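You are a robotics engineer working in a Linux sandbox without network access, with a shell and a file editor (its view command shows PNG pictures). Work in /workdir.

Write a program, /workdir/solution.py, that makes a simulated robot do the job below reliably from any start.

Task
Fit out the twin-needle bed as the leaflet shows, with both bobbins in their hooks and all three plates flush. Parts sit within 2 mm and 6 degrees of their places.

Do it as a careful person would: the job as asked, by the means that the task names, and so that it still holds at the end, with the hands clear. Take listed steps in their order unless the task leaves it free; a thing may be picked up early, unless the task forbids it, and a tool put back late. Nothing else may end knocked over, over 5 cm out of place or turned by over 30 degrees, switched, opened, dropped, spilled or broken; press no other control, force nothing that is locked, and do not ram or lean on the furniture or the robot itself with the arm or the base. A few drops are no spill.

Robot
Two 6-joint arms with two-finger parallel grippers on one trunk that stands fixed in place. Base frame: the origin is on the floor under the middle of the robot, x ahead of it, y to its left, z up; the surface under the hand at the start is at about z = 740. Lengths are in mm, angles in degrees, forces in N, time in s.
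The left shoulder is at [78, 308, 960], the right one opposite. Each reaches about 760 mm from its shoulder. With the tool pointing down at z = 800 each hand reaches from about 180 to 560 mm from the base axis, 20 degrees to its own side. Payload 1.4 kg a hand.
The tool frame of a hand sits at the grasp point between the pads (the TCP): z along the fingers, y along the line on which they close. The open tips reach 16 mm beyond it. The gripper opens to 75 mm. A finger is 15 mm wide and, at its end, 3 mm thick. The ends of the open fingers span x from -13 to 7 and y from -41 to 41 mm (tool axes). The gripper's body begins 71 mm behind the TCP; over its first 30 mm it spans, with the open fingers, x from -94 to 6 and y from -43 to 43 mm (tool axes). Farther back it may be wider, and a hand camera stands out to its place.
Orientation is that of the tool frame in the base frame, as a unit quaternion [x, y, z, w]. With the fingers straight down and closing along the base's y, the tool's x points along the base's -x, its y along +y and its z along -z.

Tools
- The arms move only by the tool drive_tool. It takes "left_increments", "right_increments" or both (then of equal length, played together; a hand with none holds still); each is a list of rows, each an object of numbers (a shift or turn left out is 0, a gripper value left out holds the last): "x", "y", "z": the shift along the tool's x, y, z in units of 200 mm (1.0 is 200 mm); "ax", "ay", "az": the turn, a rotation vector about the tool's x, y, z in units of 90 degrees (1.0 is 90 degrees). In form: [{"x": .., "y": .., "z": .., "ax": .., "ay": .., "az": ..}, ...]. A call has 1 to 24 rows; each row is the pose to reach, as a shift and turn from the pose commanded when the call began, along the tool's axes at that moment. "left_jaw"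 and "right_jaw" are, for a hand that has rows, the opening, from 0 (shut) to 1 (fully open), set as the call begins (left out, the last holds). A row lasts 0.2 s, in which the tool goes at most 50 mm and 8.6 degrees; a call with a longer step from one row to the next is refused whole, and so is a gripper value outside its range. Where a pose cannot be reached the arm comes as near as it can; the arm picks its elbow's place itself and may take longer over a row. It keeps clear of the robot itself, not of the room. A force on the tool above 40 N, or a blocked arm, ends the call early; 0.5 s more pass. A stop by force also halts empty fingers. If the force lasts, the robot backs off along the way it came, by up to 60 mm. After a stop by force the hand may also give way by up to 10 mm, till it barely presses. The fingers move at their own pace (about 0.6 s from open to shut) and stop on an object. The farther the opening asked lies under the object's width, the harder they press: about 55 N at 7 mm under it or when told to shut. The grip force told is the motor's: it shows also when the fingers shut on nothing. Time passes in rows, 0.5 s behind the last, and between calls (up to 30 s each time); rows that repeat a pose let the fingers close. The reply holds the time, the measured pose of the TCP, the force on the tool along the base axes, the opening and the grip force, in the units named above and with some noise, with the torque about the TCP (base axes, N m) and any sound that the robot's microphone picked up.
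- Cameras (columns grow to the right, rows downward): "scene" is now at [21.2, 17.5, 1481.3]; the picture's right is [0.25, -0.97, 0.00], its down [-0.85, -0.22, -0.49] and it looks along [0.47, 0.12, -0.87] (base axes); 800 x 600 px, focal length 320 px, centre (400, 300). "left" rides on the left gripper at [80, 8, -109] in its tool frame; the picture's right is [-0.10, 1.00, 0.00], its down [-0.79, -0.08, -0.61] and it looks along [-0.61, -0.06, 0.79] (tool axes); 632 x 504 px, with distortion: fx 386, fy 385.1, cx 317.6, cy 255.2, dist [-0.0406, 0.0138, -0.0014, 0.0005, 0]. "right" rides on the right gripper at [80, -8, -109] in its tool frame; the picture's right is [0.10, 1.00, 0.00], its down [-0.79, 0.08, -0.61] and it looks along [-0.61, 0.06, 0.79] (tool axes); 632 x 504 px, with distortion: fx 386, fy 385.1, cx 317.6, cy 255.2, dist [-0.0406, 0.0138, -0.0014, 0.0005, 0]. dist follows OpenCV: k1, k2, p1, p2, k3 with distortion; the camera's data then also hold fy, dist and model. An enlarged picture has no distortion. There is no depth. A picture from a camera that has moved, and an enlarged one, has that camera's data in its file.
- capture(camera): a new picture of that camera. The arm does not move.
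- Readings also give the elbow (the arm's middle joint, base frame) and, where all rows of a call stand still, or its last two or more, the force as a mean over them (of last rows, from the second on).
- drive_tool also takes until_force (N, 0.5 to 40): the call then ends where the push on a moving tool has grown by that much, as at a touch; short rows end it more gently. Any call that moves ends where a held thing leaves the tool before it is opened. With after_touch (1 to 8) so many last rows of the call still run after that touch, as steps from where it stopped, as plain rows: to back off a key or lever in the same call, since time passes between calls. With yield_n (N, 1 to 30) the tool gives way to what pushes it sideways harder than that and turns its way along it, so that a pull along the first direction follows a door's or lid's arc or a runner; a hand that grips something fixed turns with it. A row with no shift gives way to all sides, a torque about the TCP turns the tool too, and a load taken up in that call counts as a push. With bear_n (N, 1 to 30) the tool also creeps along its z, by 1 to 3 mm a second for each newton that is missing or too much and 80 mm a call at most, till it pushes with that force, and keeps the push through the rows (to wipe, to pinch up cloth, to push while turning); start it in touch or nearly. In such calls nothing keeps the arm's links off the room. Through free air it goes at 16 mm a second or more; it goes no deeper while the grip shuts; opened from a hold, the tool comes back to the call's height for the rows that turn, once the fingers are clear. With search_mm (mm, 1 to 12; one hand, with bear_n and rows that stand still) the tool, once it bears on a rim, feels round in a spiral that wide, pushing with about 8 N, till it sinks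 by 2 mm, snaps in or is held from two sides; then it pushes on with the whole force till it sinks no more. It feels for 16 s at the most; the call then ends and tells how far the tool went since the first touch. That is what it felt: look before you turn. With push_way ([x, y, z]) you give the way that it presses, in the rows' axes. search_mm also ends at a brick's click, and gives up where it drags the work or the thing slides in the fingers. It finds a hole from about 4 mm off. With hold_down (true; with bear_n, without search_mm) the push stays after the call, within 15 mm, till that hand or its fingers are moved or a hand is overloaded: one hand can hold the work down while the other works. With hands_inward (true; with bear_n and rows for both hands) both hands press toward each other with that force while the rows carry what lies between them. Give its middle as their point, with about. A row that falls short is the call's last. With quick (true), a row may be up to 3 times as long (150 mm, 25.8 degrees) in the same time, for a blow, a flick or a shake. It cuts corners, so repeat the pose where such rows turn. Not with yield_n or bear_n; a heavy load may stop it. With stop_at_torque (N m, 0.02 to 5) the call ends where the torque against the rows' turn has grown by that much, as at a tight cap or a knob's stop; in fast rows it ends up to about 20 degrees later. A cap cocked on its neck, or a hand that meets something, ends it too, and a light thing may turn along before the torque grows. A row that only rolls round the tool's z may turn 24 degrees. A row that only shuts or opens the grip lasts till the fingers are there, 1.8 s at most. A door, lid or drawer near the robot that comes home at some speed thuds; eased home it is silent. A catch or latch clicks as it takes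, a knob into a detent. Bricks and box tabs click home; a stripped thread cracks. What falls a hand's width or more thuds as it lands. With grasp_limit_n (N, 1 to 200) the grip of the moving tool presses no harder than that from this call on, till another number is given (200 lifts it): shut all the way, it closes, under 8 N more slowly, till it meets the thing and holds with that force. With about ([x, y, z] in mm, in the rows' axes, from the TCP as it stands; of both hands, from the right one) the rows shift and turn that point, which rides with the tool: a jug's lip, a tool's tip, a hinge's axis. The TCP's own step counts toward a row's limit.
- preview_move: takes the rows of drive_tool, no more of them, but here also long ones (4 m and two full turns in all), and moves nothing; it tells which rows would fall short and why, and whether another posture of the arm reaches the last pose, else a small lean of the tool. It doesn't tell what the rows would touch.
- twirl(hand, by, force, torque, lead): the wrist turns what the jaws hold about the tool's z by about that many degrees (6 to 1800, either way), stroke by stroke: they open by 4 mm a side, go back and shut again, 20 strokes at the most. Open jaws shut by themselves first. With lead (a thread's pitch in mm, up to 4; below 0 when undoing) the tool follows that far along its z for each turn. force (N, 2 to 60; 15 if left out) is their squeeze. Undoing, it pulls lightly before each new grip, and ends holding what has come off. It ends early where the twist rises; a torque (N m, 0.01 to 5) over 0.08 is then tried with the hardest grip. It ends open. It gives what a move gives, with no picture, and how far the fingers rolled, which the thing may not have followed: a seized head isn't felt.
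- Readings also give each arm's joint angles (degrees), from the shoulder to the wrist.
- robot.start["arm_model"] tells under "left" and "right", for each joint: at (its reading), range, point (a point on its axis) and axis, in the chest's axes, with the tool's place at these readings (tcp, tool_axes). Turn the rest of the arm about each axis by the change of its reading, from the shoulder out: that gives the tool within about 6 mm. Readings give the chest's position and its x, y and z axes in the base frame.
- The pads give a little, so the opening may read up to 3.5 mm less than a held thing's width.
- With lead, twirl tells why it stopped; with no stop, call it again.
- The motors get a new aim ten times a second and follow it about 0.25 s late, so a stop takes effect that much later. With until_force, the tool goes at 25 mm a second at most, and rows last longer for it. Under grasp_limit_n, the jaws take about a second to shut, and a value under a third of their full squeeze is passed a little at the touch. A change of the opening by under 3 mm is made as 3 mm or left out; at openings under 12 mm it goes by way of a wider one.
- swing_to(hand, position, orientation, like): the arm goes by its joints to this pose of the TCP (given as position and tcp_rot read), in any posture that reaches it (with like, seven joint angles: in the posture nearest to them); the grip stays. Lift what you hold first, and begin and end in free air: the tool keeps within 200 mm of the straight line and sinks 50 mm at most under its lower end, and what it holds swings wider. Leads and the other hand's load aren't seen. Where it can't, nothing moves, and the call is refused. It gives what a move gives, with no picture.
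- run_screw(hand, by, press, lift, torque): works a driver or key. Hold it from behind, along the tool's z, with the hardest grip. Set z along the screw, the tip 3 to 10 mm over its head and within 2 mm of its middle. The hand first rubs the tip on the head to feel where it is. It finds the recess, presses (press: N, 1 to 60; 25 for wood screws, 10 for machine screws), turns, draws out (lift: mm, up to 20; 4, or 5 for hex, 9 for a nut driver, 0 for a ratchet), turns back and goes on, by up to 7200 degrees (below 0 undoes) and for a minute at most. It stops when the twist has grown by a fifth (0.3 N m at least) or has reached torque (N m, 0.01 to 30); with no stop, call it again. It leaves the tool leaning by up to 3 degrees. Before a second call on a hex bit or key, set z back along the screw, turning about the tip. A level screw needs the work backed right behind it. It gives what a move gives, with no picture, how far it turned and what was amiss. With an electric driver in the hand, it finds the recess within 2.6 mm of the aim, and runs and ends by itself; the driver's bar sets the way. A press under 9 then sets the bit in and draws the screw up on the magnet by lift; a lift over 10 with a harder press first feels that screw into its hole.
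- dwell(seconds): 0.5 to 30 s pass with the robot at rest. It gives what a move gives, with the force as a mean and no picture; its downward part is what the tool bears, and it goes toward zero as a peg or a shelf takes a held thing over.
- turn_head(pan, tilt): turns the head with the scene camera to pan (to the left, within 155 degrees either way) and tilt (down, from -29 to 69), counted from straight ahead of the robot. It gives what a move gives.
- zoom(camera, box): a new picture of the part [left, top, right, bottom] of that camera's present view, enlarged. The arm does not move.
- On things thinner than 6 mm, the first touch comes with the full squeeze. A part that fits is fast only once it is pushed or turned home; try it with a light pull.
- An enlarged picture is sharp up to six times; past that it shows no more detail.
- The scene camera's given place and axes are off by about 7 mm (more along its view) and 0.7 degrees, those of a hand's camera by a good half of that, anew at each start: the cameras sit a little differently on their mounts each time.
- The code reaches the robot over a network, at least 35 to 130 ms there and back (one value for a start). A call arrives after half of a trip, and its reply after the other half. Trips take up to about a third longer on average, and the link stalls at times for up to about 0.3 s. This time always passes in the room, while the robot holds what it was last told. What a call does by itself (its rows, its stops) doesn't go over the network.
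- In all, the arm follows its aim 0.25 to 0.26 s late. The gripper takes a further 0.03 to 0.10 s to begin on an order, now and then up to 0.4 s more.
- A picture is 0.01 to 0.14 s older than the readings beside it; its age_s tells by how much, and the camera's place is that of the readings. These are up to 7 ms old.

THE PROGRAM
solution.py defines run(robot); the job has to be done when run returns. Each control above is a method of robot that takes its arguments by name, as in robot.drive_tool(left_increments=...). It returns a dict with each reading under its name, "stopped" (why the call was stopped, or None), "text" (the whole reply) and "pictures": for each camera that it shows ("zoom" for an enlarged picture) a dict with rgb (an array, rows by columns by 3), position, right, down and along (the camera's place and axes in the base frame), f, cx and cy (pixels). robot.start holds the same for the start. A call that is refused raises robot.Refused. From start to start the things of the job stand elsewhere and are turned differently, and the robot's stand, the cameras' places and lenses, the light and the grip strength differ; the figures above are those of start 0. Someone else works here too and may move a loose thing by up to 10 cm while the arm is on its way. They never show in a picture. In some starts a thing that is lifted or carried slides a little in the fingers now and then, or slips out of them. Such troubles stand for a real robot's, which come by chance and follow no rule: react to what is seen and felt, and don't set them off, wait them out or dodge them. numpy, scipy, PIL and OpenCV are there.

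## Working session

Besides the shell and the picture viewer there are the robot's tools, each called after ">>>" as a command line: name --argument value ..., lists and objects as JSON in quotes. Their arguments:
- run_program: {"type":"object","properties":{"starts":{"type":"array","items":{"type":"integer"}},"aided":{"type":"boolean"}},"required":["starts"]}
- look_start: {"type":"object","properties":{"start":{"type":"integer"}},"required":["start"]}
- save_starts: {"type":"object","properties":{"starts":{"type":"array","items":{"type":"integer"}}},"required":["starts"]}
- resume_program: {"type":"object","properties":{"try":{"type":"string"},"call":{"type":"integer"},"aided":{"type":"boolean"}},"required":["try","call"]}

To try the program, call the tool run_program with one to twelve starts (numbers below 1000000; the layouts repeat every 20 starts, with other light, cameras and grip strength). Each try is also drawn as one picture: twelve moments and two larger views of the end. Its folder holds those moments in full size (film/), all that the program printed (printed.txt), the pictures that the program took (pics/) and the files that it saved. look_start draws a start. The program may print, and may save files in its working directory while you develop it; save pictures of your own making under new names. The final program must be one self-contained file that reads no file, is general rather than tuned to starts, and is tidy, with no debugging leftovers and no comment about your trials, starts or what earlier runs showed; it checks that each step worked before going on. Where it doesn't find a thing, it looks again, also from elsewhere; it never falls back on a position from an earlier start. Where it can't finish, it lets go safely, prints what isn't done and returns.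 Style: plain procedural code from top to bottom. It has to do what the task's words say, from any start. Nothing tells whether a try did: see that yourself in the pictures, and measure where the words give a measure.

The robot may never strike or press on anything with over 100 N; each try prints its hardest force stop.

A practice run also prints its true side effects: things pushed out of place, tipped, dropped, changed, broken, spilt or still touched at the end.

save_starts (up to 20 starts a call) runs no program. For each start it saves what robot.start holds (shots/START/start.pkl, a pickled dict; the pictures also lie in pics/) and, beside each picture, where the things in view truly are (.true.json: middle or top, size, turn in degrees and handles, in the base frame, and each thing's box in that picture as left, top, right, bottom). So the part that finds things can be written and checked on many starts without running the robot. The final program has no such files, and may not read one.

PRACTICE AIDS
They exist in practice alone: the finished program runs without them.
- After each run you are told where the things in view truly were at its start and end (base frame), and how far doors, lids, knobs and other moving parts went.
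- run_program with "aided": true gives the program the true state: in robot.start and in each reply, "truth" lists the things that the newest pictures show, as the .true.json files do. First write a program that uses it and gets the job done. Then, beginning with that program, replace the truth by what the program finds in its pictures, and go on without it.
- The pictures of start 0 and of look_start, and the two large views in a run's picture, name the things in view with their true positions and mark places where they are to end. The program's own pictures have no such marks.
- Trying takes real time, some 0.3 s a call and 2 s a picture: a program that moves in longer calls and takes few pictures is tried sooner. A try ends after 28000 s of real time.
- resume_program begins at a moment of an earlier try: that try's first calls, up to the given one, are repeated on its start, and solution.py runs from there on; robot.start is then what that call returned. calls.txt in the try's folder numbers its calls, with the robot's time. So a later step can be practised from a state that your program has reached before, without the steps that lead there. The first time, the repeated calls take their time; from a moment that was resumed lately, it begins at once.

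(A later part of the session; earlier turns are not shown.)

View /workdir/tmp/a.png

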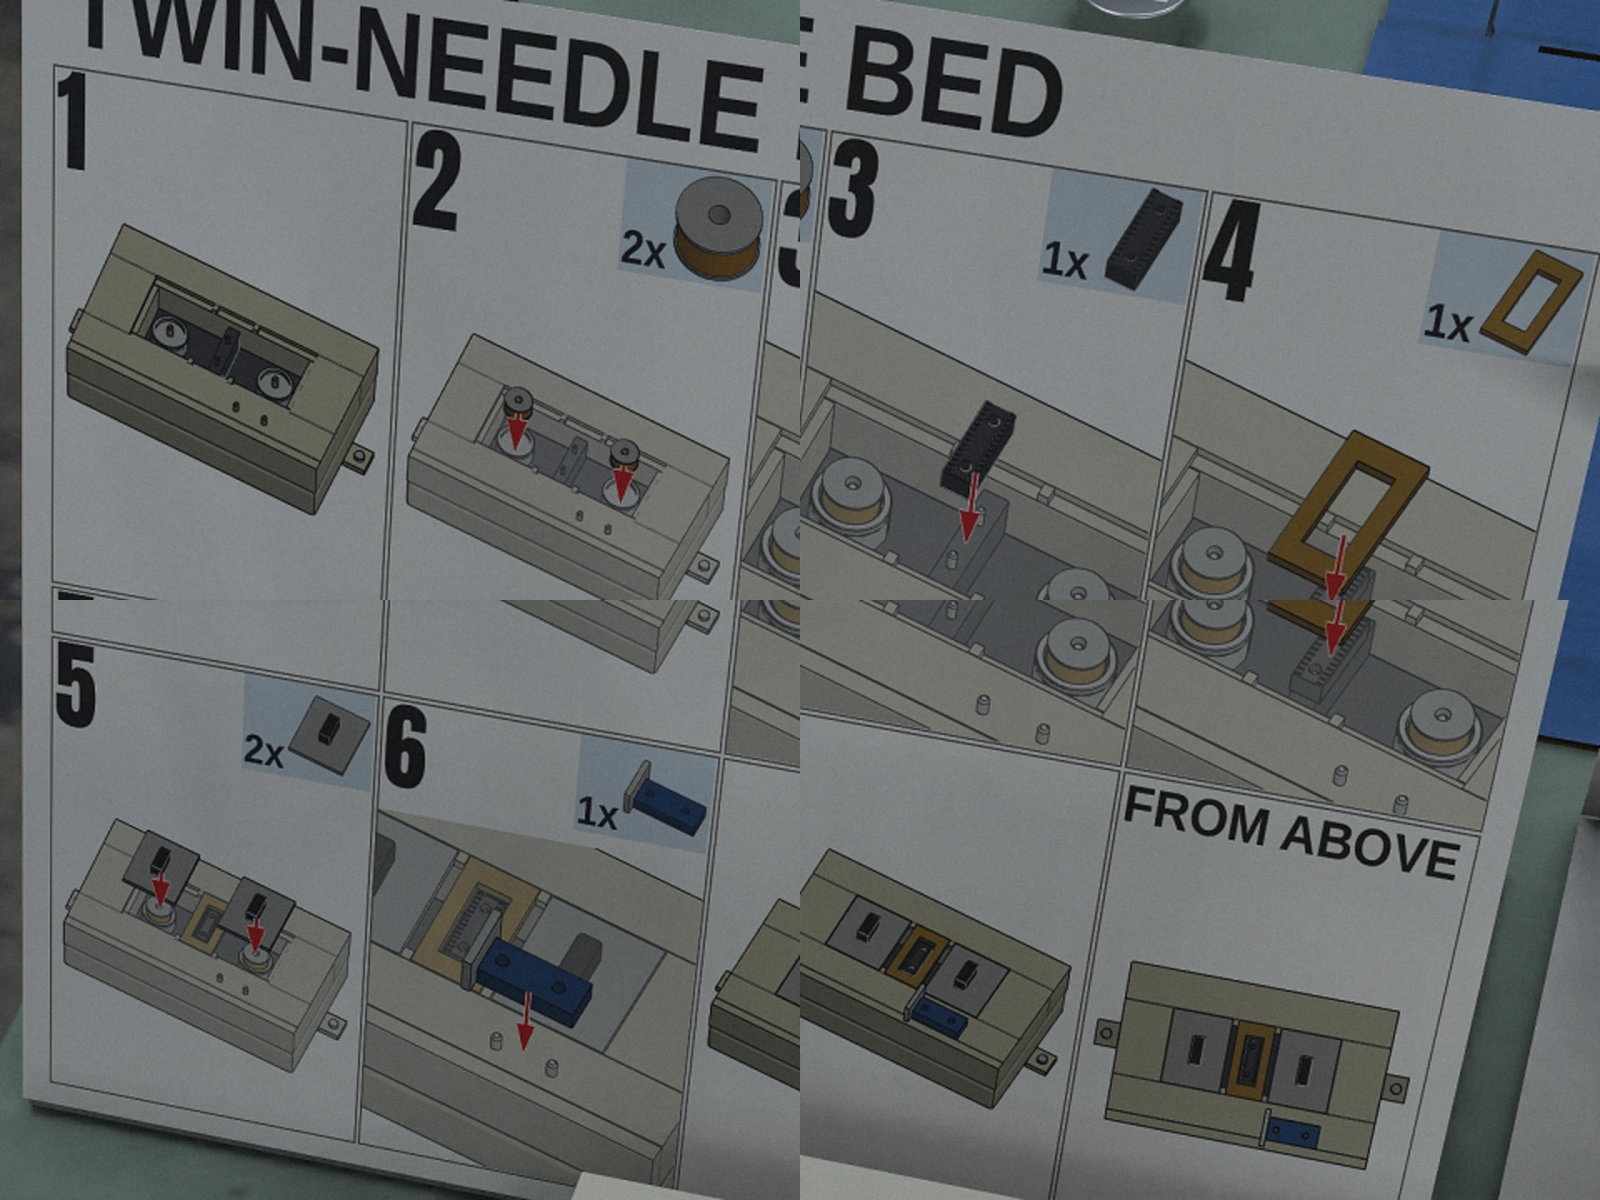

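View /workdir/runs/002_start0/pics/006_zoom.png

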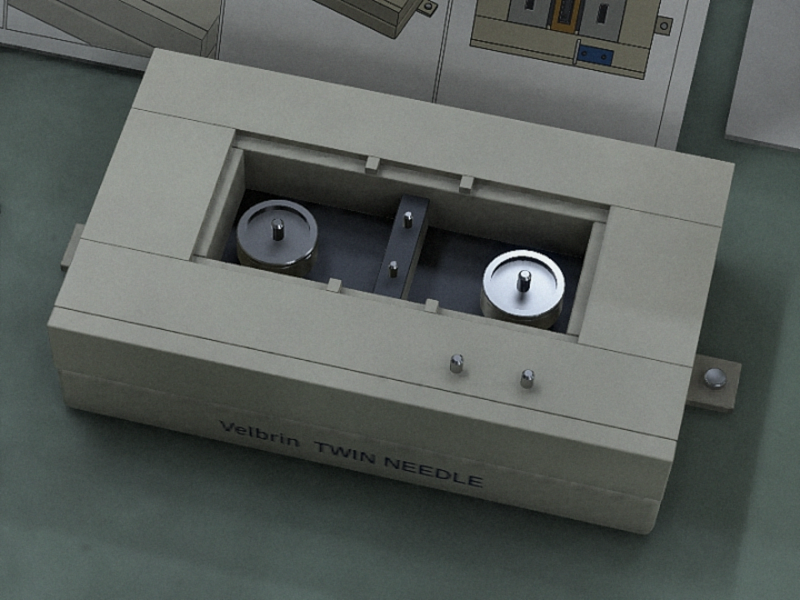

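View /workdir/tmp/b.png

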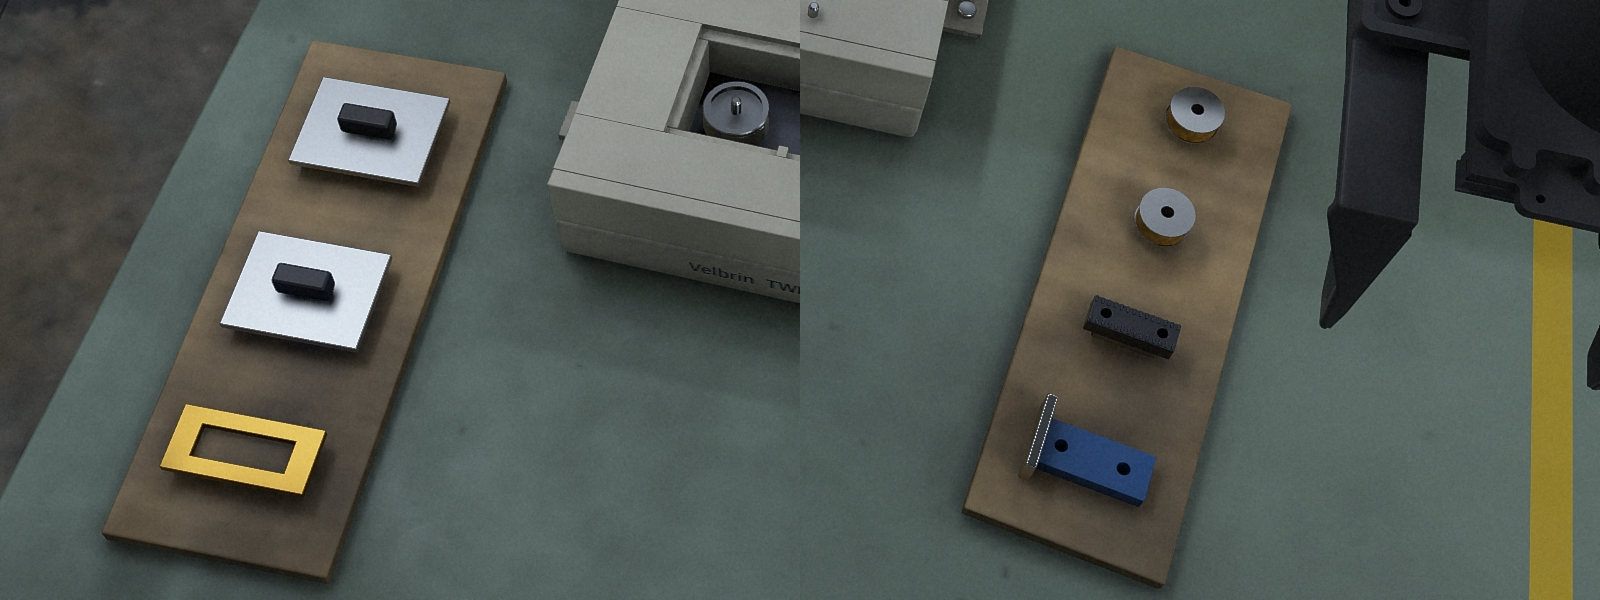

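```bash
cd /workdir; python3 -c "
import cv2,numpy as np,pickle,json
T=[]
for s in range(20):
    d=pickle.load(open(f'shots/{s}/start.pkl','rb'))
    p=d['pictures']['scene']
    print(s,'L',d['left_position'],'R',d['right_position'],d['head pan, tilt'],p['position'],p['f'],d['chest position'], d['pictures']['left']['f'],d['pictures']['right']['f'])
    th={}
    for c in ('scene','left','right'):
        for t in json.load(open(f'shots/{s}/pics/000_{c}.true.json'))['things']:
            th[(t['name'],tuple(t['centre']))]=t
    print('   ','; '.join(f\"{k[0].split()[-1] if 'board' not in k[0] else k[0]} {[int(v) for v in k[1]]} {int(t['yaw'])}\" for k,t in sorted(th.items())))
    im=p['rgb'][60:440,160:660,::-1].copy()
    cv2.putText(im,str(s),(5,25),0,0.8,(0,0,255),2)
    T.append(im)
cv2.imwrite('tmp/a.png',np.vstack([np.hstack(T[i*4:i*4+4]) for i in range(5)]))
"
```

```text
0 L [287.1, 424.5, 979.1] R [282.7, -176.7, 1022.9] [14.6, 61.0] [  21.2   17.5 1481.3] 319.8 [0.2, 0.2, 960.1] 386.0 386.0
    bobbin board [411, -130, 750] -98; plate [316, 338, 759] 3; guide [322, -117, 758] -98; cover [406, 342, 765] 3; cover [506, 347, 765] 3; plate board [416, 343, 748] -87; bobbin [446, -135, 762] -98; bobbin [506, -142, 762] -98; dog [387, -127, 762] -8
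1 L [288.2, 416.2, 979.2] R [284.4, -176.8, 1004.8] [4.1, 49.0] [  37.1    5.9 1497.3] 311.0 [0.0, 0.0, 959.9] 386.0 386.0
    bobbin board [463, -146, 750] -104; plate [375, 284, 759] -1; guide [376, -124, 758] -104; cover [465, 282, 765] -1; cover [565, 280, 765] -1; plate board [475, 282, 748] -91; bobbin [497, -155, 762] -104; bobbin [555, -170, 762] -104; dog [439, -140, 762] -14
2 L [267.1, 68.4, 982.3] R [331.9, -277.4, 981.6] [4.7, 58.1] [  27.1    6.  1484.4] 319.3 [0.0, 0.0, 960.0] 386.0 386.0
    bobbin board [427, -165, 750] -109; plate [337, 322, 759] -6; guide [342, -135, 758] -109; cover [427, 312, 765] -6; cover [526, 301, 765] -6; plate board [436, 311, 748] -96; bobbin [460, -176, 762] -109; bobbin [516, -196, 762] -109; dog [403, -157, 762] -19
3 L [298.0, 396.1, 978.2] R [327.5, -224.6, 980.5] [1.2, 57.1] [  28.3    1.5 1486.2] 317.6 [-0.1, 0.0, 959.8] 386.0 386.0
    bobbin board [509, -215, 750] -56; plate [358, 206, 759] 17; guide [435, -264, 758] -56; cover [444, 232, 765] 17; cover [540, 262, 765] 17; plate board [454, 235, 748] -73; bobbin [539, -195, 762] -56; bobbin [588, -161, 762] -56; dog [489, -229, 762] 34
4 L [266.6, 51.5, 983.9] R [321.0, -233.6, 1027.2] [3.4, 61.6] [  22.6    4.  1480.6] 310.5 [-0.1, -0.2, 959.9] 386.0 386.0
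    bobbin board [509, -134, 750] -112; plate [279, 237, 759] 22; guide [426, -100, 758] -112; cover [363, 270, 765] 22; cover [456, 307, 765] 22; plate board [372, 274, 748] -68; bobbin [542, -147, 762] -112; bobbin [597, -169, 762] -112; dog [486, -124, 762] -22
5 L [286.4, 424.8, 976.7] R [320.6, -232.2, 981.2] [25.4, 55.7] [  22.6   32.6 1488. ] 315.2 [-0.0, 0.0, 960.0] 386.0 386.0
    bobbin board [472, -142, 750] -60; plate [370, 338, 759] -7; guide [394, -186, 758] -60; cover [459, 327, 765] -7; cover [558, 315, 765] -7; plate board [469, 326, 748] -97; disc [550, -515, 759] -90; bobbin [503, -125, 762] -60; bobbin [555, -95, 762] -60; dog [451, -154, 762] 30
6 L [263.1, 57.6, 983.1] R [291.5, -159.8, 981.0] [0.0, 61.5] [  22.9    0.  1480.7] 314.8 [-0.2, 0.0, 959.9] 386.0 386.0
    bobbin board [402, -135, 750] -69; plate [299, 303, 759] 5; guide [318, -167, 758] -69; cover [389, 310, 765] 5; cover [488, 319, 765] 5; plate board [399, 311, 748] -85; bobbin [435, -122, 762] -69; bobbin [491, -100, 762] -69; dog [379, -144, 762] 21
7 L [282.6, 426.5, 978.9] R [236.3, -487.2, 978.0] [11.2, 49.4] [  35.3   16.1 1496.7] 307.2 [-0.0, 0.0, 960.0] 386.0 386.0
    plate [299, 393, 759] 5; disc board [610, -525, 750] -90; guide [404, -138, 758] -90; cover [389, 402, 765] 5; cover [488, 411, 765] 5; plate board [399, 402, 748] -85; disc [550, -465, 759] -90; disc [610, -465, 759] -90; bobbin [529, -139, 762] -90; bobbin [589, -139, 762] -90; dog [469, -139, 762] 0
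8 L [289.8, 414.3, 980.8] R [308.0, -251.4, 981.0] [-1.1, 67.7] [ 1.4400e+01 -1.1000e+00  1.4737e+03] 301.1 [-0.2, 0.0, 960.1] 386.0 386.0
    bobbin board [396, -148, 750] -118; plate [295, 329, 759] -2; guide [317, -105, 758] -118; cover [385, 325, 765] -2; cover [484, 321, 765] -2; plate board [395, 325, 748] -92; disc [550, -515, 759] -90; bobbin [427, -164, 762] -118; bobbin [480, -193, 762] -118; dog [374, -136, 762] -28
9 L [289.0, 416.2, 979.9] R [320.4, -231.9, 981.0] [4.3, 59.1] [  25.7    5.3 1483.6] 308.8 [0.0, -0.1, 960.1] 386.0 386.0
    bobbin board [414, -148, 750] -84; plate [361, 315, 759] 15; guide [324, -156, 758] -84; cover [448, 337, 765] 15; cover [545, 363, 765] 15; plate board [458, 340, 748] -75; disc [550, -515, 759] -90; bobbin [449, -145, 762] -84; bobbin [508, -139, 762] -84; dog [389, -150, 762] 6
10 L [269.2, 54.3, 982.8] R [291.3, -266.9, 1012.1] [-0.6, 58.8] [ 2.6100e+01 -7.0000e-01  1.4839e+03] 346.2 [-0.1, -0.0, 960.0] 386.0 386.0
    bobbin board [523, -224, 750] -111; plate [322, 290, 759] -3; guide [439, -191, 758] -111; cover [411, 286, 765] -3; cover [511, 281, 765] -3; plate board [421, 285, 748] -93; bobbin [556, -237, 762] -111; bobbin [611, -258, 762] -111; dog [500, -215, 762] -21
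11 L [245.9, 487.1, 976.4] R [266.6, -69.1, 981.7] [17.7, 58.1] [  23.7   22.2 1484.9] 373.3 [-0.1, 0.2, 960.1] 386.0 386.0
    bobbin board [454, 8, 750] -97; plate [346, 411, 759] 10; guide [364, 20, 758] -97; cover [434, 427, 765] 10; cover [533, 444, 765] 10; plate board [444, 429, 748] -80; bobbin [488, 4, 762] -97; bobbin [548, -3, 762] -97; dog [429, 11, 762] -7
12 L [306.4, 377.6, 978.4] R [275.3, -284.2, 980.7] [12.2, 56.7] [  27.1   15.8 1486.7] 341.2 [0.2, 0.1, 960.0] 386.0 386.0
    bobbin board [536, -280, 750] -76; plate [392, 220, 759] 2; guide [449, -301, 758] -76; cover [482, 223, 765] 2; cover [581, 227, 765] 2; plate board [492, 223, 748] -88; bobbin [570, -271, 762] -76; bobbin [629, -257, 762] -76; dog [512, -286, 762] 14
13 L [284.6, 423.2, 982.1] R [337.8, -202.5, 981.3] [13.5, 57.2] [  26.1   17.3 1486. ] 312.5 [-0.0, -0.2, 960.0] 386.0 386.0
    bobbin board [516, -143, 750] -119; plate [355, 324, 759] -3; guide [438, -99, 758] -119; cover [445, 319, 765] -3; cover [545, 313, 765] -3; plate board [455, 318, 748] -93; disc [550, -515, 759] -90; bobbin [546, -160, 762] -119; bobbin [599, -190, 762] -119; dog [494, -131, 762] -29
14 L [314.8, 112.2, 981.7] R [296.9, -149.7, 1025.8] [16.6, 49.1] [  33.7   23.8 1497.2] 318.7 [-0.0, -0.2, 960.0] 386.0 386.0
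    bobbin board [453, -105, 750] -121; plate [339, 307, 759] 10; guide [377, -58, 758] -121; cover [427, 323, 765] 10; cover [526, 341, 765] 10; plate board [437, 325, 748] -80; bobbin [483, -124, 762] -121; bobbin [534, -155, 762] -121; dog [432, -92, 762] -31
15 L [267.3, 63.7, 981.7] R [300.9, -138.0, 982.2] [3.6, 61.8] [  22.3    4.4 1480.4] 316.3 [-0.0, 0.1, 960.3] 386.0 386.0
    bobbin board [410, -81, 750] -124; plate [279, 260, 759] 12; guide [335, -31, 758] -124; cover [367, 279, 765] 12; cover [465, 300, 765] 12; plate board [377, 281, 748] -78; bobbin [439, -101, 762] -124; bobbin [489, -134, 762] -124; dog [389, -68, 762] -34
16 L [262.7, 71.0, 1023.6] R [334.5, -209.0, 982.0] [10.9, 59.7] [  25.6   13.9 1479.7] 302.6 [-0.2, -0.1, 960.0] 386.0 386.0
    bobbin board [477, -153, 750] -90; plate [262, 348, 759] -6; guide [387, -152, 758] -90; cover [352, 339, 765] -6; cover [451, 328, 765] -6; plate board [362, 338, 748] -96; disc [550, -515, 759] -90; bobbin [512, -153, 762] -90; bobbin [572, -154, 762] -90; dog [452, -153, 762] 0
17 L [271.5, 51.0, 983.3] R [326.8, -221.7, 981.1] [-0.9, 61.0] [ 2.3400e+01 -1.2000e+00  1.4812e+03] 375.7 [-0.2, -0.2, 960.1] 386.0 386.0
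    bobbin board [492, -203, 750] -108; plate [302, 214, 759] 15; guide [406, -174, 758] -108; cover [389, 238, 765] 15; cover [485, 265, 765] 15; plate board [398, 241, 748] -75; bobbin [525, -214, 762] -108; bobbin [582, -232, 762] -108; dog [468, -195, 762] -18
18 L [263.2, 456.8, 978.4] R [305.4, -130.9, 982.0] [15.4, 60.3] [  21.7   18.7 1482.1] 325.0 [-0.0, -0.0, 959.9] 386.0 386.0
    bobbin board [391, -54, 750] -113; plate [333, 406, 759] 4; guide [308, -19, 758] -113; cover [423, 412, 765] 4; cover [523, 419, 765] 4; plate board [433, 413, 748] -86; bobbin [423, -68, 762] -113; bobbin [479, -91, 762] -113; dog [368, -45, 762] -23
19 L [306.0, 372.9, 976.3] R [330.5, -315.2, 980.7] [-4.6, 59.9] [  24.6   -5.7 1482.6] 381.0 [0.1, -0.2, 960.0] 386.0 386.0
    bobbin board [451, -245, 750] -82; plate [336, 278, 759] -1; guide [361, -257, 758] -82; cover [426, 276, 765] -1; cover [525, 274, 765] -1; plate board [435, 276, 748] -91; disc [550, -615, 759] -90; bobbin [485, -241, 762] -82; bobbin [545, -233, 762] -82; dog [426, -249, 762] 8
```

View /workdir/tmp/a.png

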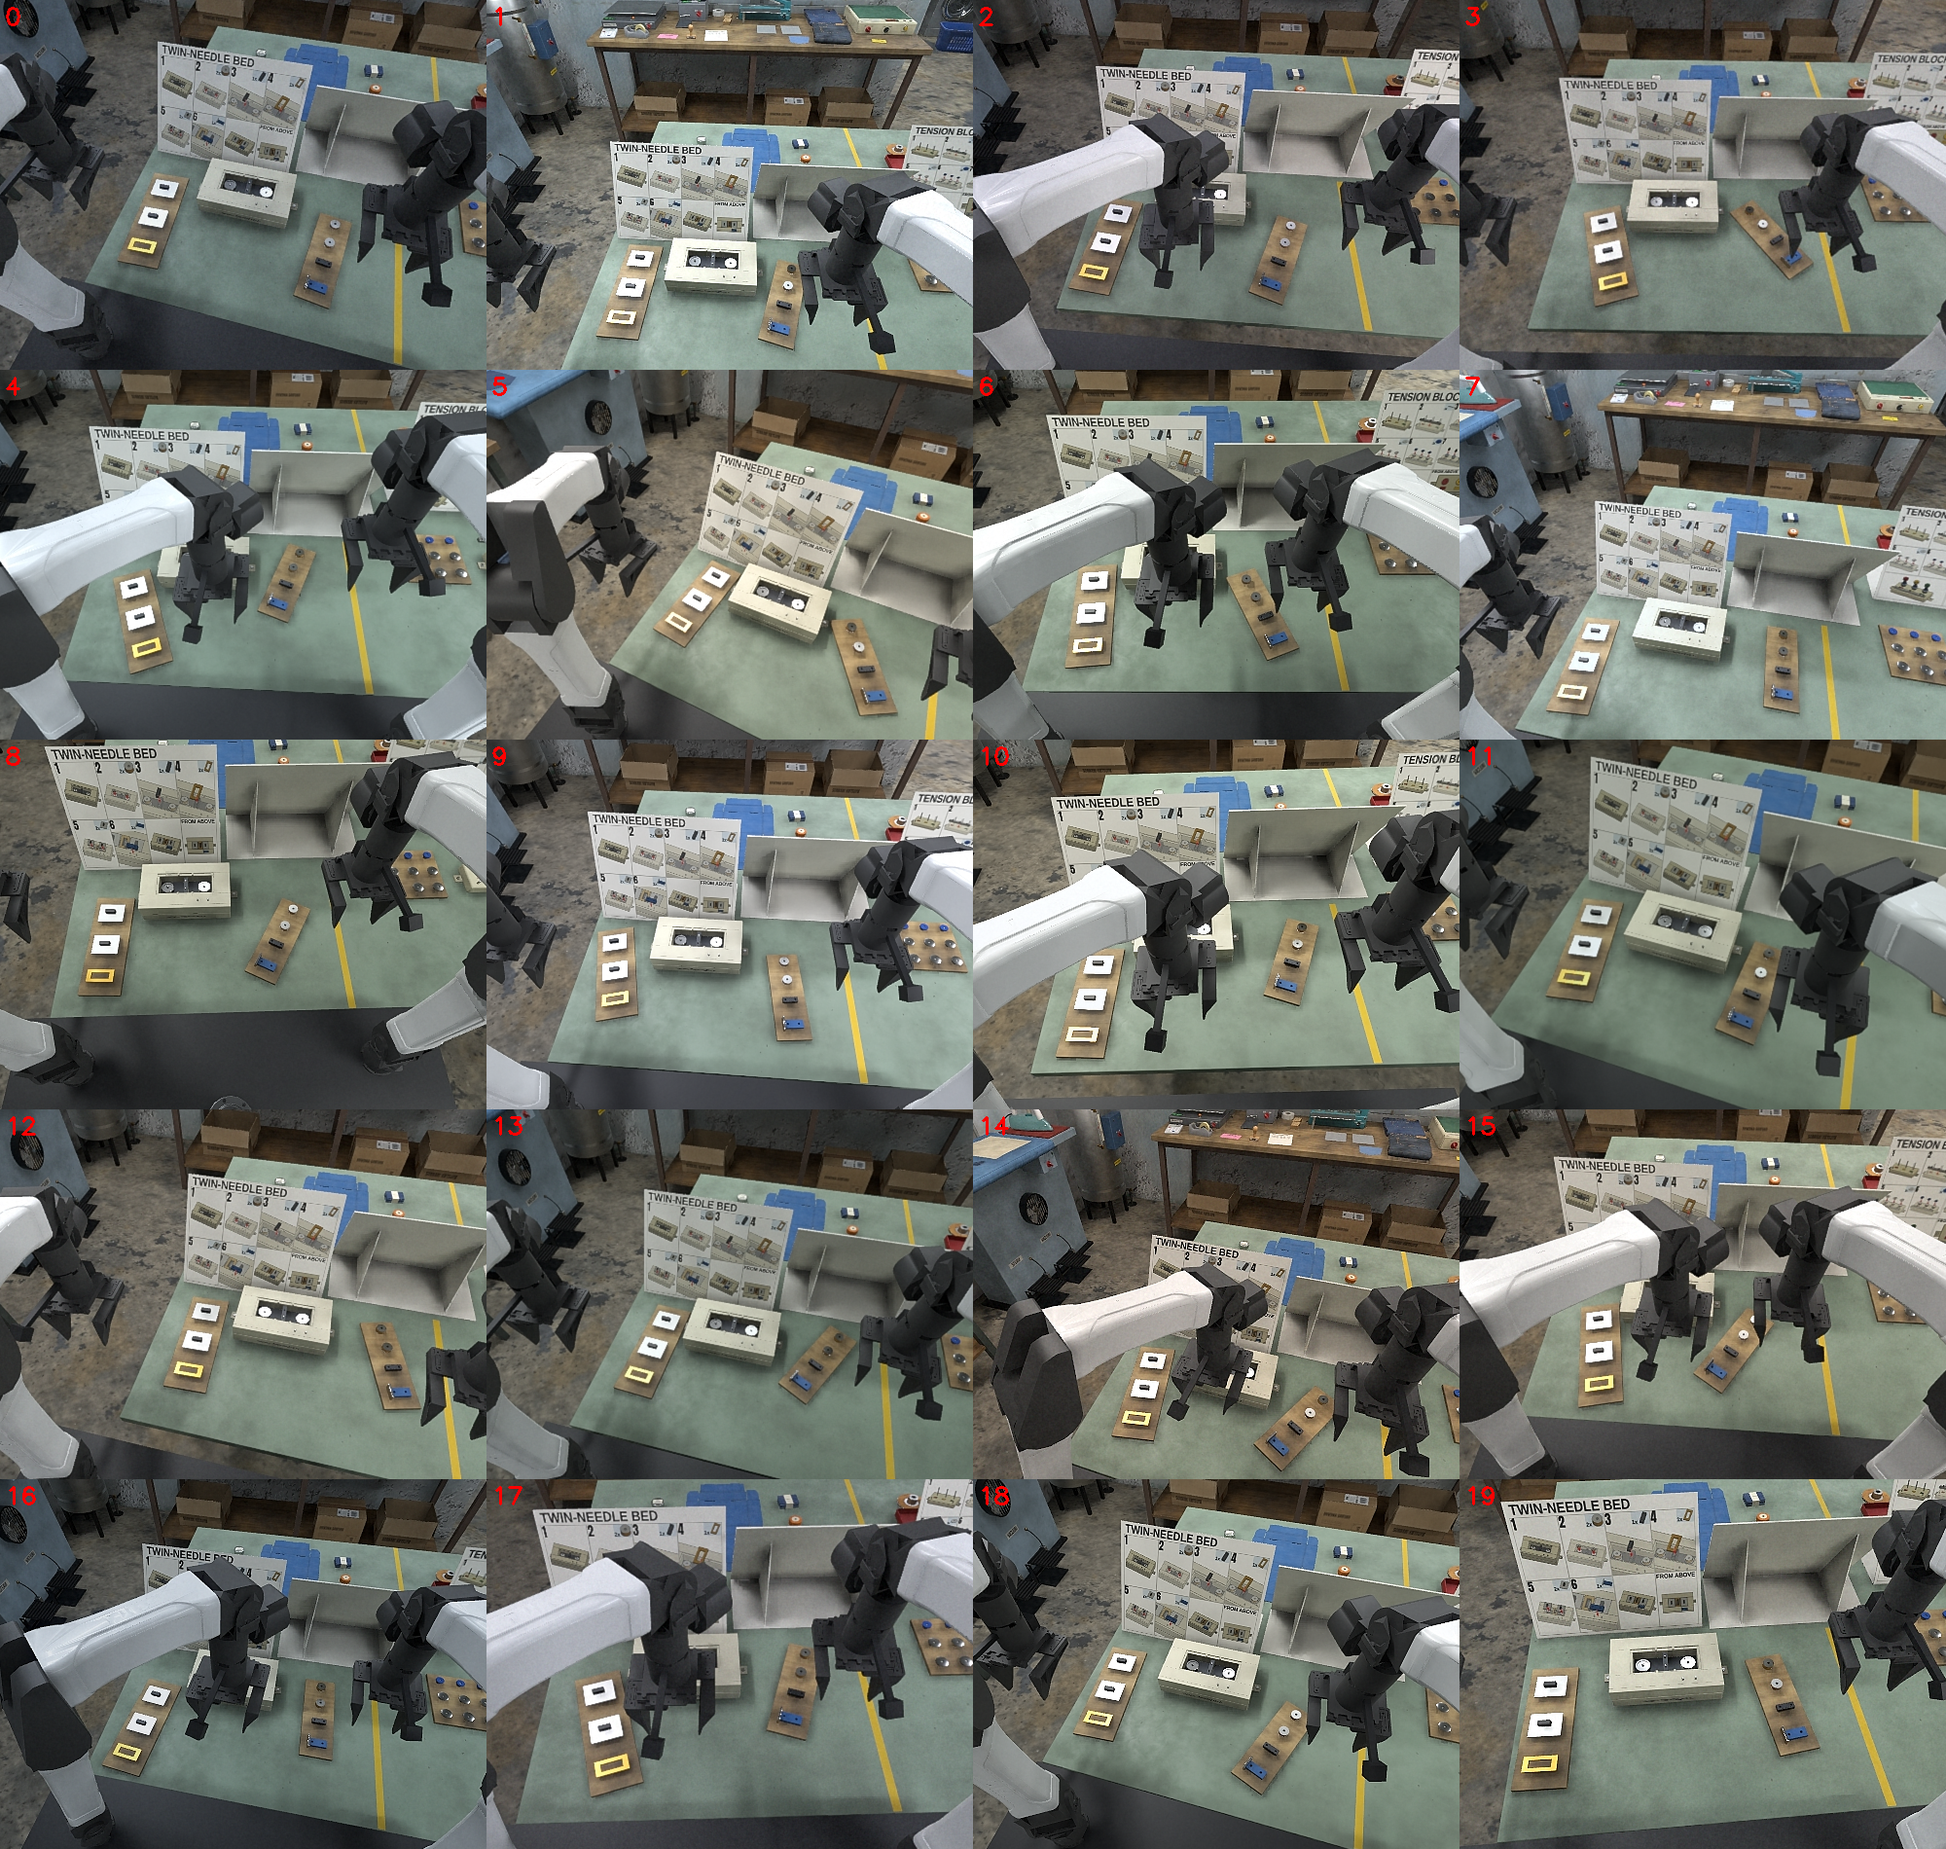

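```bash
cd /workdir; mkdir -p dev; cat > dev/u.py <<'EOF'
import numpy as np, cv2, json, pickle
np.set_printoptions(precision=2,suppress=True,linewidth=180)
def load(path):
    d=json.load(open(path+'.json')); d={k:(np.array(v) if isinstance(v,list) else v) for k,v in d.items()}
    d['rgb']=cv2.imread(path+'.png')[:,:,::-1].copy(); return d
def ray(p,u,v):
    return p['along']+p['right']*(u-p['cx'])/p['f']+p['down']*(v-p['cy'])/p.get('fy',p['f'])
def onz(p,u,v,z):
    r=ray(p,u,v); return p['position']+r*(z-p['position'][2])/r[2]
EOF
cd dev; python3 -c "
from u import *
p=load('../runs/002_start0/pics/006_zoom')
for uv in [(66,405),(655,533)]: print(onz(p,*uv,740))
for z in (790,800,810):
  print(z)
  for uv in [(155,48),(735,163),(673,458),(48,323),(235,128),(610,206),(578,343),(190,260),(456,370),(527,385)]: print(onz(p,*uv,z))
for uv in [(278,232),(524,284),(408,222),(393,272)]: print(onz(p,*uv,780))
p=load('../runs/002_start0/pics/007_zoom')
for uv in [(312,42),(506,73),(327,578),(104,534)]: print(onz(p,*uv,749))
for uv in [(186,405),(326,431),(303,491),(161,466)]: print(onz(p,*uv,761))
p=load('../runs/002_start0/pics/001_zoom')
print(onz(p,42,553,740));
for z in (900,950,1000,1050): print(onz(p,41,36,z),onz(p,776,149,z))
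"
python3 - <<'EOF'
import pickle
for s in range(20):
    d=pickle.load(open(f'/workdir/shots/{s}/start.pkl','rb'))
    print(s,{k:v for k,v in d['pictures']['left'].items() if k in('f','fy','cx','cy','dist','age_s')},{k:v for k,v in d['pictures']['scene'].items() if k in('f','fy','cx','cy','dist')}, d['pictures']['scene']['rgb'].shape)
print(d.keys())
EOF
```

```text
[468.85 234.8  740.  ]
[470.1  -12.42 740.  ]
790
[622.58 238.81 790.  ]
[622.91 -11.59 790.  ]
[474.18 -11.28 790.  ]
[473.83 238.83 790.  ]
[588.59 193.82 790.  ]
[587.67  34.36 790.  ]
[517.41  33.99 790.  ]
[517.83 193.02 790.  ]
[492.76  77.66 790.  ]
[492.88  49.39 790.  ]
800
[613.88 235.61 800.  ]
[614.21 -11.17 800.  ]
[467.62 -10.87 800.  ]
[467.28 235.63 800.  ]
[580.38 191.27 800.  ]
[579.47  34.12 800.  ]
[510.24  33.75 800.  ]
[510.65 190.49 800.  ]
[485.94  76.79 800.  ]
[486.05  48.93 800.  ]
810
[605.18 232.41 810.  ]
[605.5  -10.75 810.  ]
[461.07 -10.45 810.  ]
[460.73 232.42 810.  ]
[572.17 188.72 810.  ]
[571.28  33.87 810.  ]
[503.06  33.52 810.  ]
[503.46 187.95 810.  ]
[479.12  75.92 810.  ]
[479.23  48.47 810.  ]
[547.96 164.46 780.  ]
[547.66  61.01 780.  ]
[566.54 113.82 780.  ]
[540.08 113.87 780.  ]
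[556.45 403.45 749.  ]
[562.75 295.67 749.  ]
[267.4  281.44 749.  ]
[261.91 388.21 749.  ]
[328.48 373.16 761.  ]
[332.21 304.62 761.  ]
[300.66 303.43 761.  ]
[296.04 371.36 761.  ]
[651.33 431.43 740.  ]
[960.45 516.81 900.  ] [961.51  13.25 900.  ]
[879.66 473.86 950.  ] [880.63  13.61 950.  ]
[ 798.87  430.92 1000.  ] [ 799.75   13.98 1000.  ]
[ 718.09  387.97 1050.  ] [ 718.87   14.34 1050.  ]
0 {'f': 386.0, 'cx': 317.6, 'cy': 255.2, 'fy': 385.1, 'dist': array([-0.0406,  0.0138, -0.0014,  0.0005,  0.    ]), 'age_s': 0.041} {'f': 319.8, 'cx': 400.0, 'cy': 300.0} (600, 800, 3)
1 {'f': 386.0, 'cx': 317.6, 'cy': 255.2, 'fy': 385.1, 'dist': array([-0.0406,  0.0138, -0.0014,  0.0005,  0.    ]), 'age_s': 0.05} {'f': 311.0, 'cx': 400.0, 'cy': 300.0} (600, 800, 3)
2 {'f': 386.0, 'cx': 317.6, 'cy': 255.2, 'fy': 385.1, 'dist': array([-0.0406,  0.0138, -0.0014,  0.0005,  0.    ]), 'age_s': 0.03} {'f': 319.3, 'cx': 400.0, 'cy': 300.0} (600, 800, 3)
3 {'f': 386.0, 'cx': 317.6, 'cy': 255.2, 'fy': 385.1, 'dist': array([-0.0406,  0.0138, -0.0014,  0.0005,  0.    ]), 'age_s': 0.043} {'f': 317.6, 'cx': 400.0, 'cy': 300.0} (600, 800, 3)
4 {'f': 386.0, 'cx': 317.6, 'cy': 255.2, 'fy': 385.1, 'dist': array([-0.0406,  0.0138, -0.0014,  0.0005,  0.    ]), 'age_s': 0.048} {'f': 310.5, 'cx': 400.0, 'cy': 300.0} (600, 800, 3)
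5 {'f': 386.0, 'cx': 317.6, 'cy': 255.2, 'fy': 385.1, 'dist': array([-0.0406,  0.0138, -0.0014,  0.0005,  0.    ]), 'age_s': 0.023} {'f': 315.2, 'cx': 400.0, 'cy': 300.0} (600, 800, 3)
6 {'f': 386.0, 'cx': 317.6, 'cy': 255.2, 'fy': 385.1, 'dist': array([-0.0406,  0.0138, -0.0014,  0.0005,  0.    ]), 'age_s': 0.03} {'f': 314.8, 'cx': 400.0, 'cy': 300.0} (600, 800, 3)
7 {'f': 386.0, 'cx': 317.6, 'cy': 255.2, 'fy': 385.1, 'dist': array([-0.0406,  0.0138, -0.0014,  0.0005,  0.    ]), 'age_s': 0.04} {'f': 307.2, 'cx': 400.0, 'cy': 300.0} (600, 800, 3)
8 {'f': 386.0, 'cx': 317.6, 'cy': 255.2, 'fy': 385.1, 'dist': array([-0.0406,  0.0138, -0.0014,  0.0005,  0.    ]), 'age_s': 0.053} {'f': 301.1, 'cx': 400.0, 'cy': 300.0} (600, 800, 3)
9 {'f': 386.0, 'cx': 317.6, 'cy': 255.2, 'fy': 385.1, 'dist': array([-0.0406,  0.0138, -0.0014,  0.0005,  0.    ]), 'age_s': 0.042} {'f': 308.8, 'cx': 400.0, 'cy': 300.0} (600, 800, 3)
10 {'f': 386.0, 'cx': 317.6, 'cy': 255.2, 'fy': 385.1, 'dist': array([-0.0406,  0.0138, -0.0014,  0.0005,  0.    ]), 'age_s': 0.036} {'f': 346.2, 'cx': 400.0, 'cy': 300.0} (600, 800, 3)
11 {'f': 386.0, 'cx': 317.6, 'cy': 255.2, 'fy': 385.1, 'dist': array([-0.0406,  0.0138, -0.0014,  0.0005,  0.    ]), 'age_s': 0.044} {'f': 373.3, 'cx': 400.0, 'cy': 300.0} (600, 800, 3)
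12 {'f': 386.0, 'cx': 317.6, 'cy': 255.2, 'fy': 385.1, 'dist': array([-0.0406,  0.0138, -0.0014,  0.0005,  0.    ]), 'age_s': 0.045} {'f': 341.2, 'cx': 400.0, 'cy': 300.0} (600, 800, 3)
13 {'f': 386.0, 'cx': 317.6, 'cy': 255.2, 'fy': 385.1, 'dist': array([-0.0406,  0.0138, -0.0014,  0.0005,  0.    ]), 'age_s': 0.124} {'f': 312.5, 'cx': 400.0, 'cy': 300.0} (600, 800, 3)
14 {'f': 386.0, 'cx': 317.6, 'cy': 255.2, 'fy': 385.1, 'dist': array([-0.0406,  0.0138, -0.0014,  0.0005,  0.    ]), 'age_s': 0.026} {'f': 318.7, 'cx': 400.0, 'cy': 300.0} (600, 800, 3)
15 {'f': 386.0, 'cx': 317.6, 'cy': 255.2, 'fy': 385.1, 'dist': array([-0.0406,  0.0138, -0.0014,  0.0005,  0.    ]), 'age_s': 0.082} {'f': 316.3, 'cx': 400.0, 'cy': 300.0} (600, 800, 3)
16 {'f': 386.0, 'cx': 317.6, 'cy': 255.2, 'fy': 385.1, 'dist': array([-0.0406,  0.0138, -0.0014,  0.0005,  0.    ]), 'age_s': 0.037} {'f': 302.6, 'cx': 400.0, 'cy': 300.0} (600, 800, 3)
17 {'f': 386.0, 'cx': 317.6, 'cy': 255.2, 'fy': 385.1, 'dist': array([-0.0406,  0.0138, -0.0014,  0.0005,  0.    ]), 'age_s': 0.02} {'f': 375.7, 'cx': 400.0, 'cy': 300.0} (600, 800, 3)
18 {'f': 386.0, 'cx': 317.6, 'cy': 255.2, 'fy': 385.1, 'dist': array([-0.0406,  0.0138, -0.0014,  0.0005,  0.    ]), 'age_s': 0.023} {'f': 325.0, 'cx': 400.0, 'cy': 300.0} (600, 800, 3)
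19 {'f': 386.0, 'cx': 317.6, 'cy': 255.2, 'fy': 385.1, 'dist': array([-0.0406,  0.0138, -0.0014,  0.0005,  0.    ]), 'age_s': 0.08} {'f': 381.0, 'cx': 400.0, 'cy': 300.0} (600, 800, 3)
dict_keys(['stopped', 'text', 'time', 'left_position', 'left_tcp_rot', 'left_force', 'left_moment', 'left_width', 'left_gripper_force', 'left_joint angles', 'left_elbow', 'right_position', 'right_tcp_rot', 'right_force', 'right_moment', 'right_width', 'right_gripper_force', 'right_joint angles', 'right_elbow', 'chest position', 'chest axes', 'head pan, tilt', 'pictures', 'arm_model'])
```

```bash
cd /workdir/dev; cat > ortho.py <<'EOF'
from u import *
def ortho(p,z,x0,x1,y0,y1,s):
    ys=np.arange(y1,y0,-s); xs=np.arange(x1,x0,-s)
    Y,X=np.meshgrid(ys,xs)
    P=np.stack([X,Y,np.full_like(X,z)],-1)-p['position']
    d=P@p['along']; u=P@p['right']/d*p['f']+p['cx']-.5; v=P@p['down']/d*p['f']+p['cy']-.5
    return cv2.remap(p['rgb'],u.astype('f4'),v.astype('f4'),cv2.INTER_CUBIC)
if __name__=='__main__':
    T=[]
    d=pickle.load(open(f'../shots/0/start.pkl','rb'))
    t=ortho(d['pictures']['scene'],795,460.,630.,-25.,250.,2.)
    for s in range(20):
        d=pickle.load(open(f'../shots/{s}/start.pkl','rb'))
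        im=ortho(d['pictures']['scene'],795,250.,700.,-300.,500.,2.)
        r=cv2.matchTemplate(im,t,cv2.TM_CCOEFF_NORMED); _,m,_,l=cv2.minMaxLoc(r)
        print(s,round(m,2),700-2*l[1]-85,500-2*l[0]-137.5)
        im=im[:,:,::-1].copy()
        for y in range(-200,500,100): cv2.line(im,((500-y)//2,0),((500-y)//2,8 if y else 20),(0,0,255),1)
        cv2.line(im,(0,(700-470)//2),(400,(700-470)//2),(0,0,255),1)
        cv2.putText(im,str(s),(5,25),0,0.8,(0,0,255),2);T.append(im)
    cv2.imwrite('../tmp/a.png',np.vstack([np.hstack(T[i*4:i*4+4]) for i in range(5)]))
EOF
python3 ortho.py
```

```text
0 1.0 545 112.5
1 0.94 545 62.5
2 0.26 597 -95.5
3 0.95 591 68.5
4 0.33 601 -157.5
5 0.95 545 94.5
6 0.3 549 100.5
7 0.95 547 150.5
8 0.87 569 124.5
9 0.95 547 106.5
10 0.27 585 52.5
11 0.88 565 214.5
12 0.88 593 2.5
13 0.97 527 98.5
14 0.29 555 108.5
15 0.32 547 104.5
16 0.28 551 112.5
17 0.26 415 162.5
18 0.95 541 150.5
19 0.79 567 16.5
```

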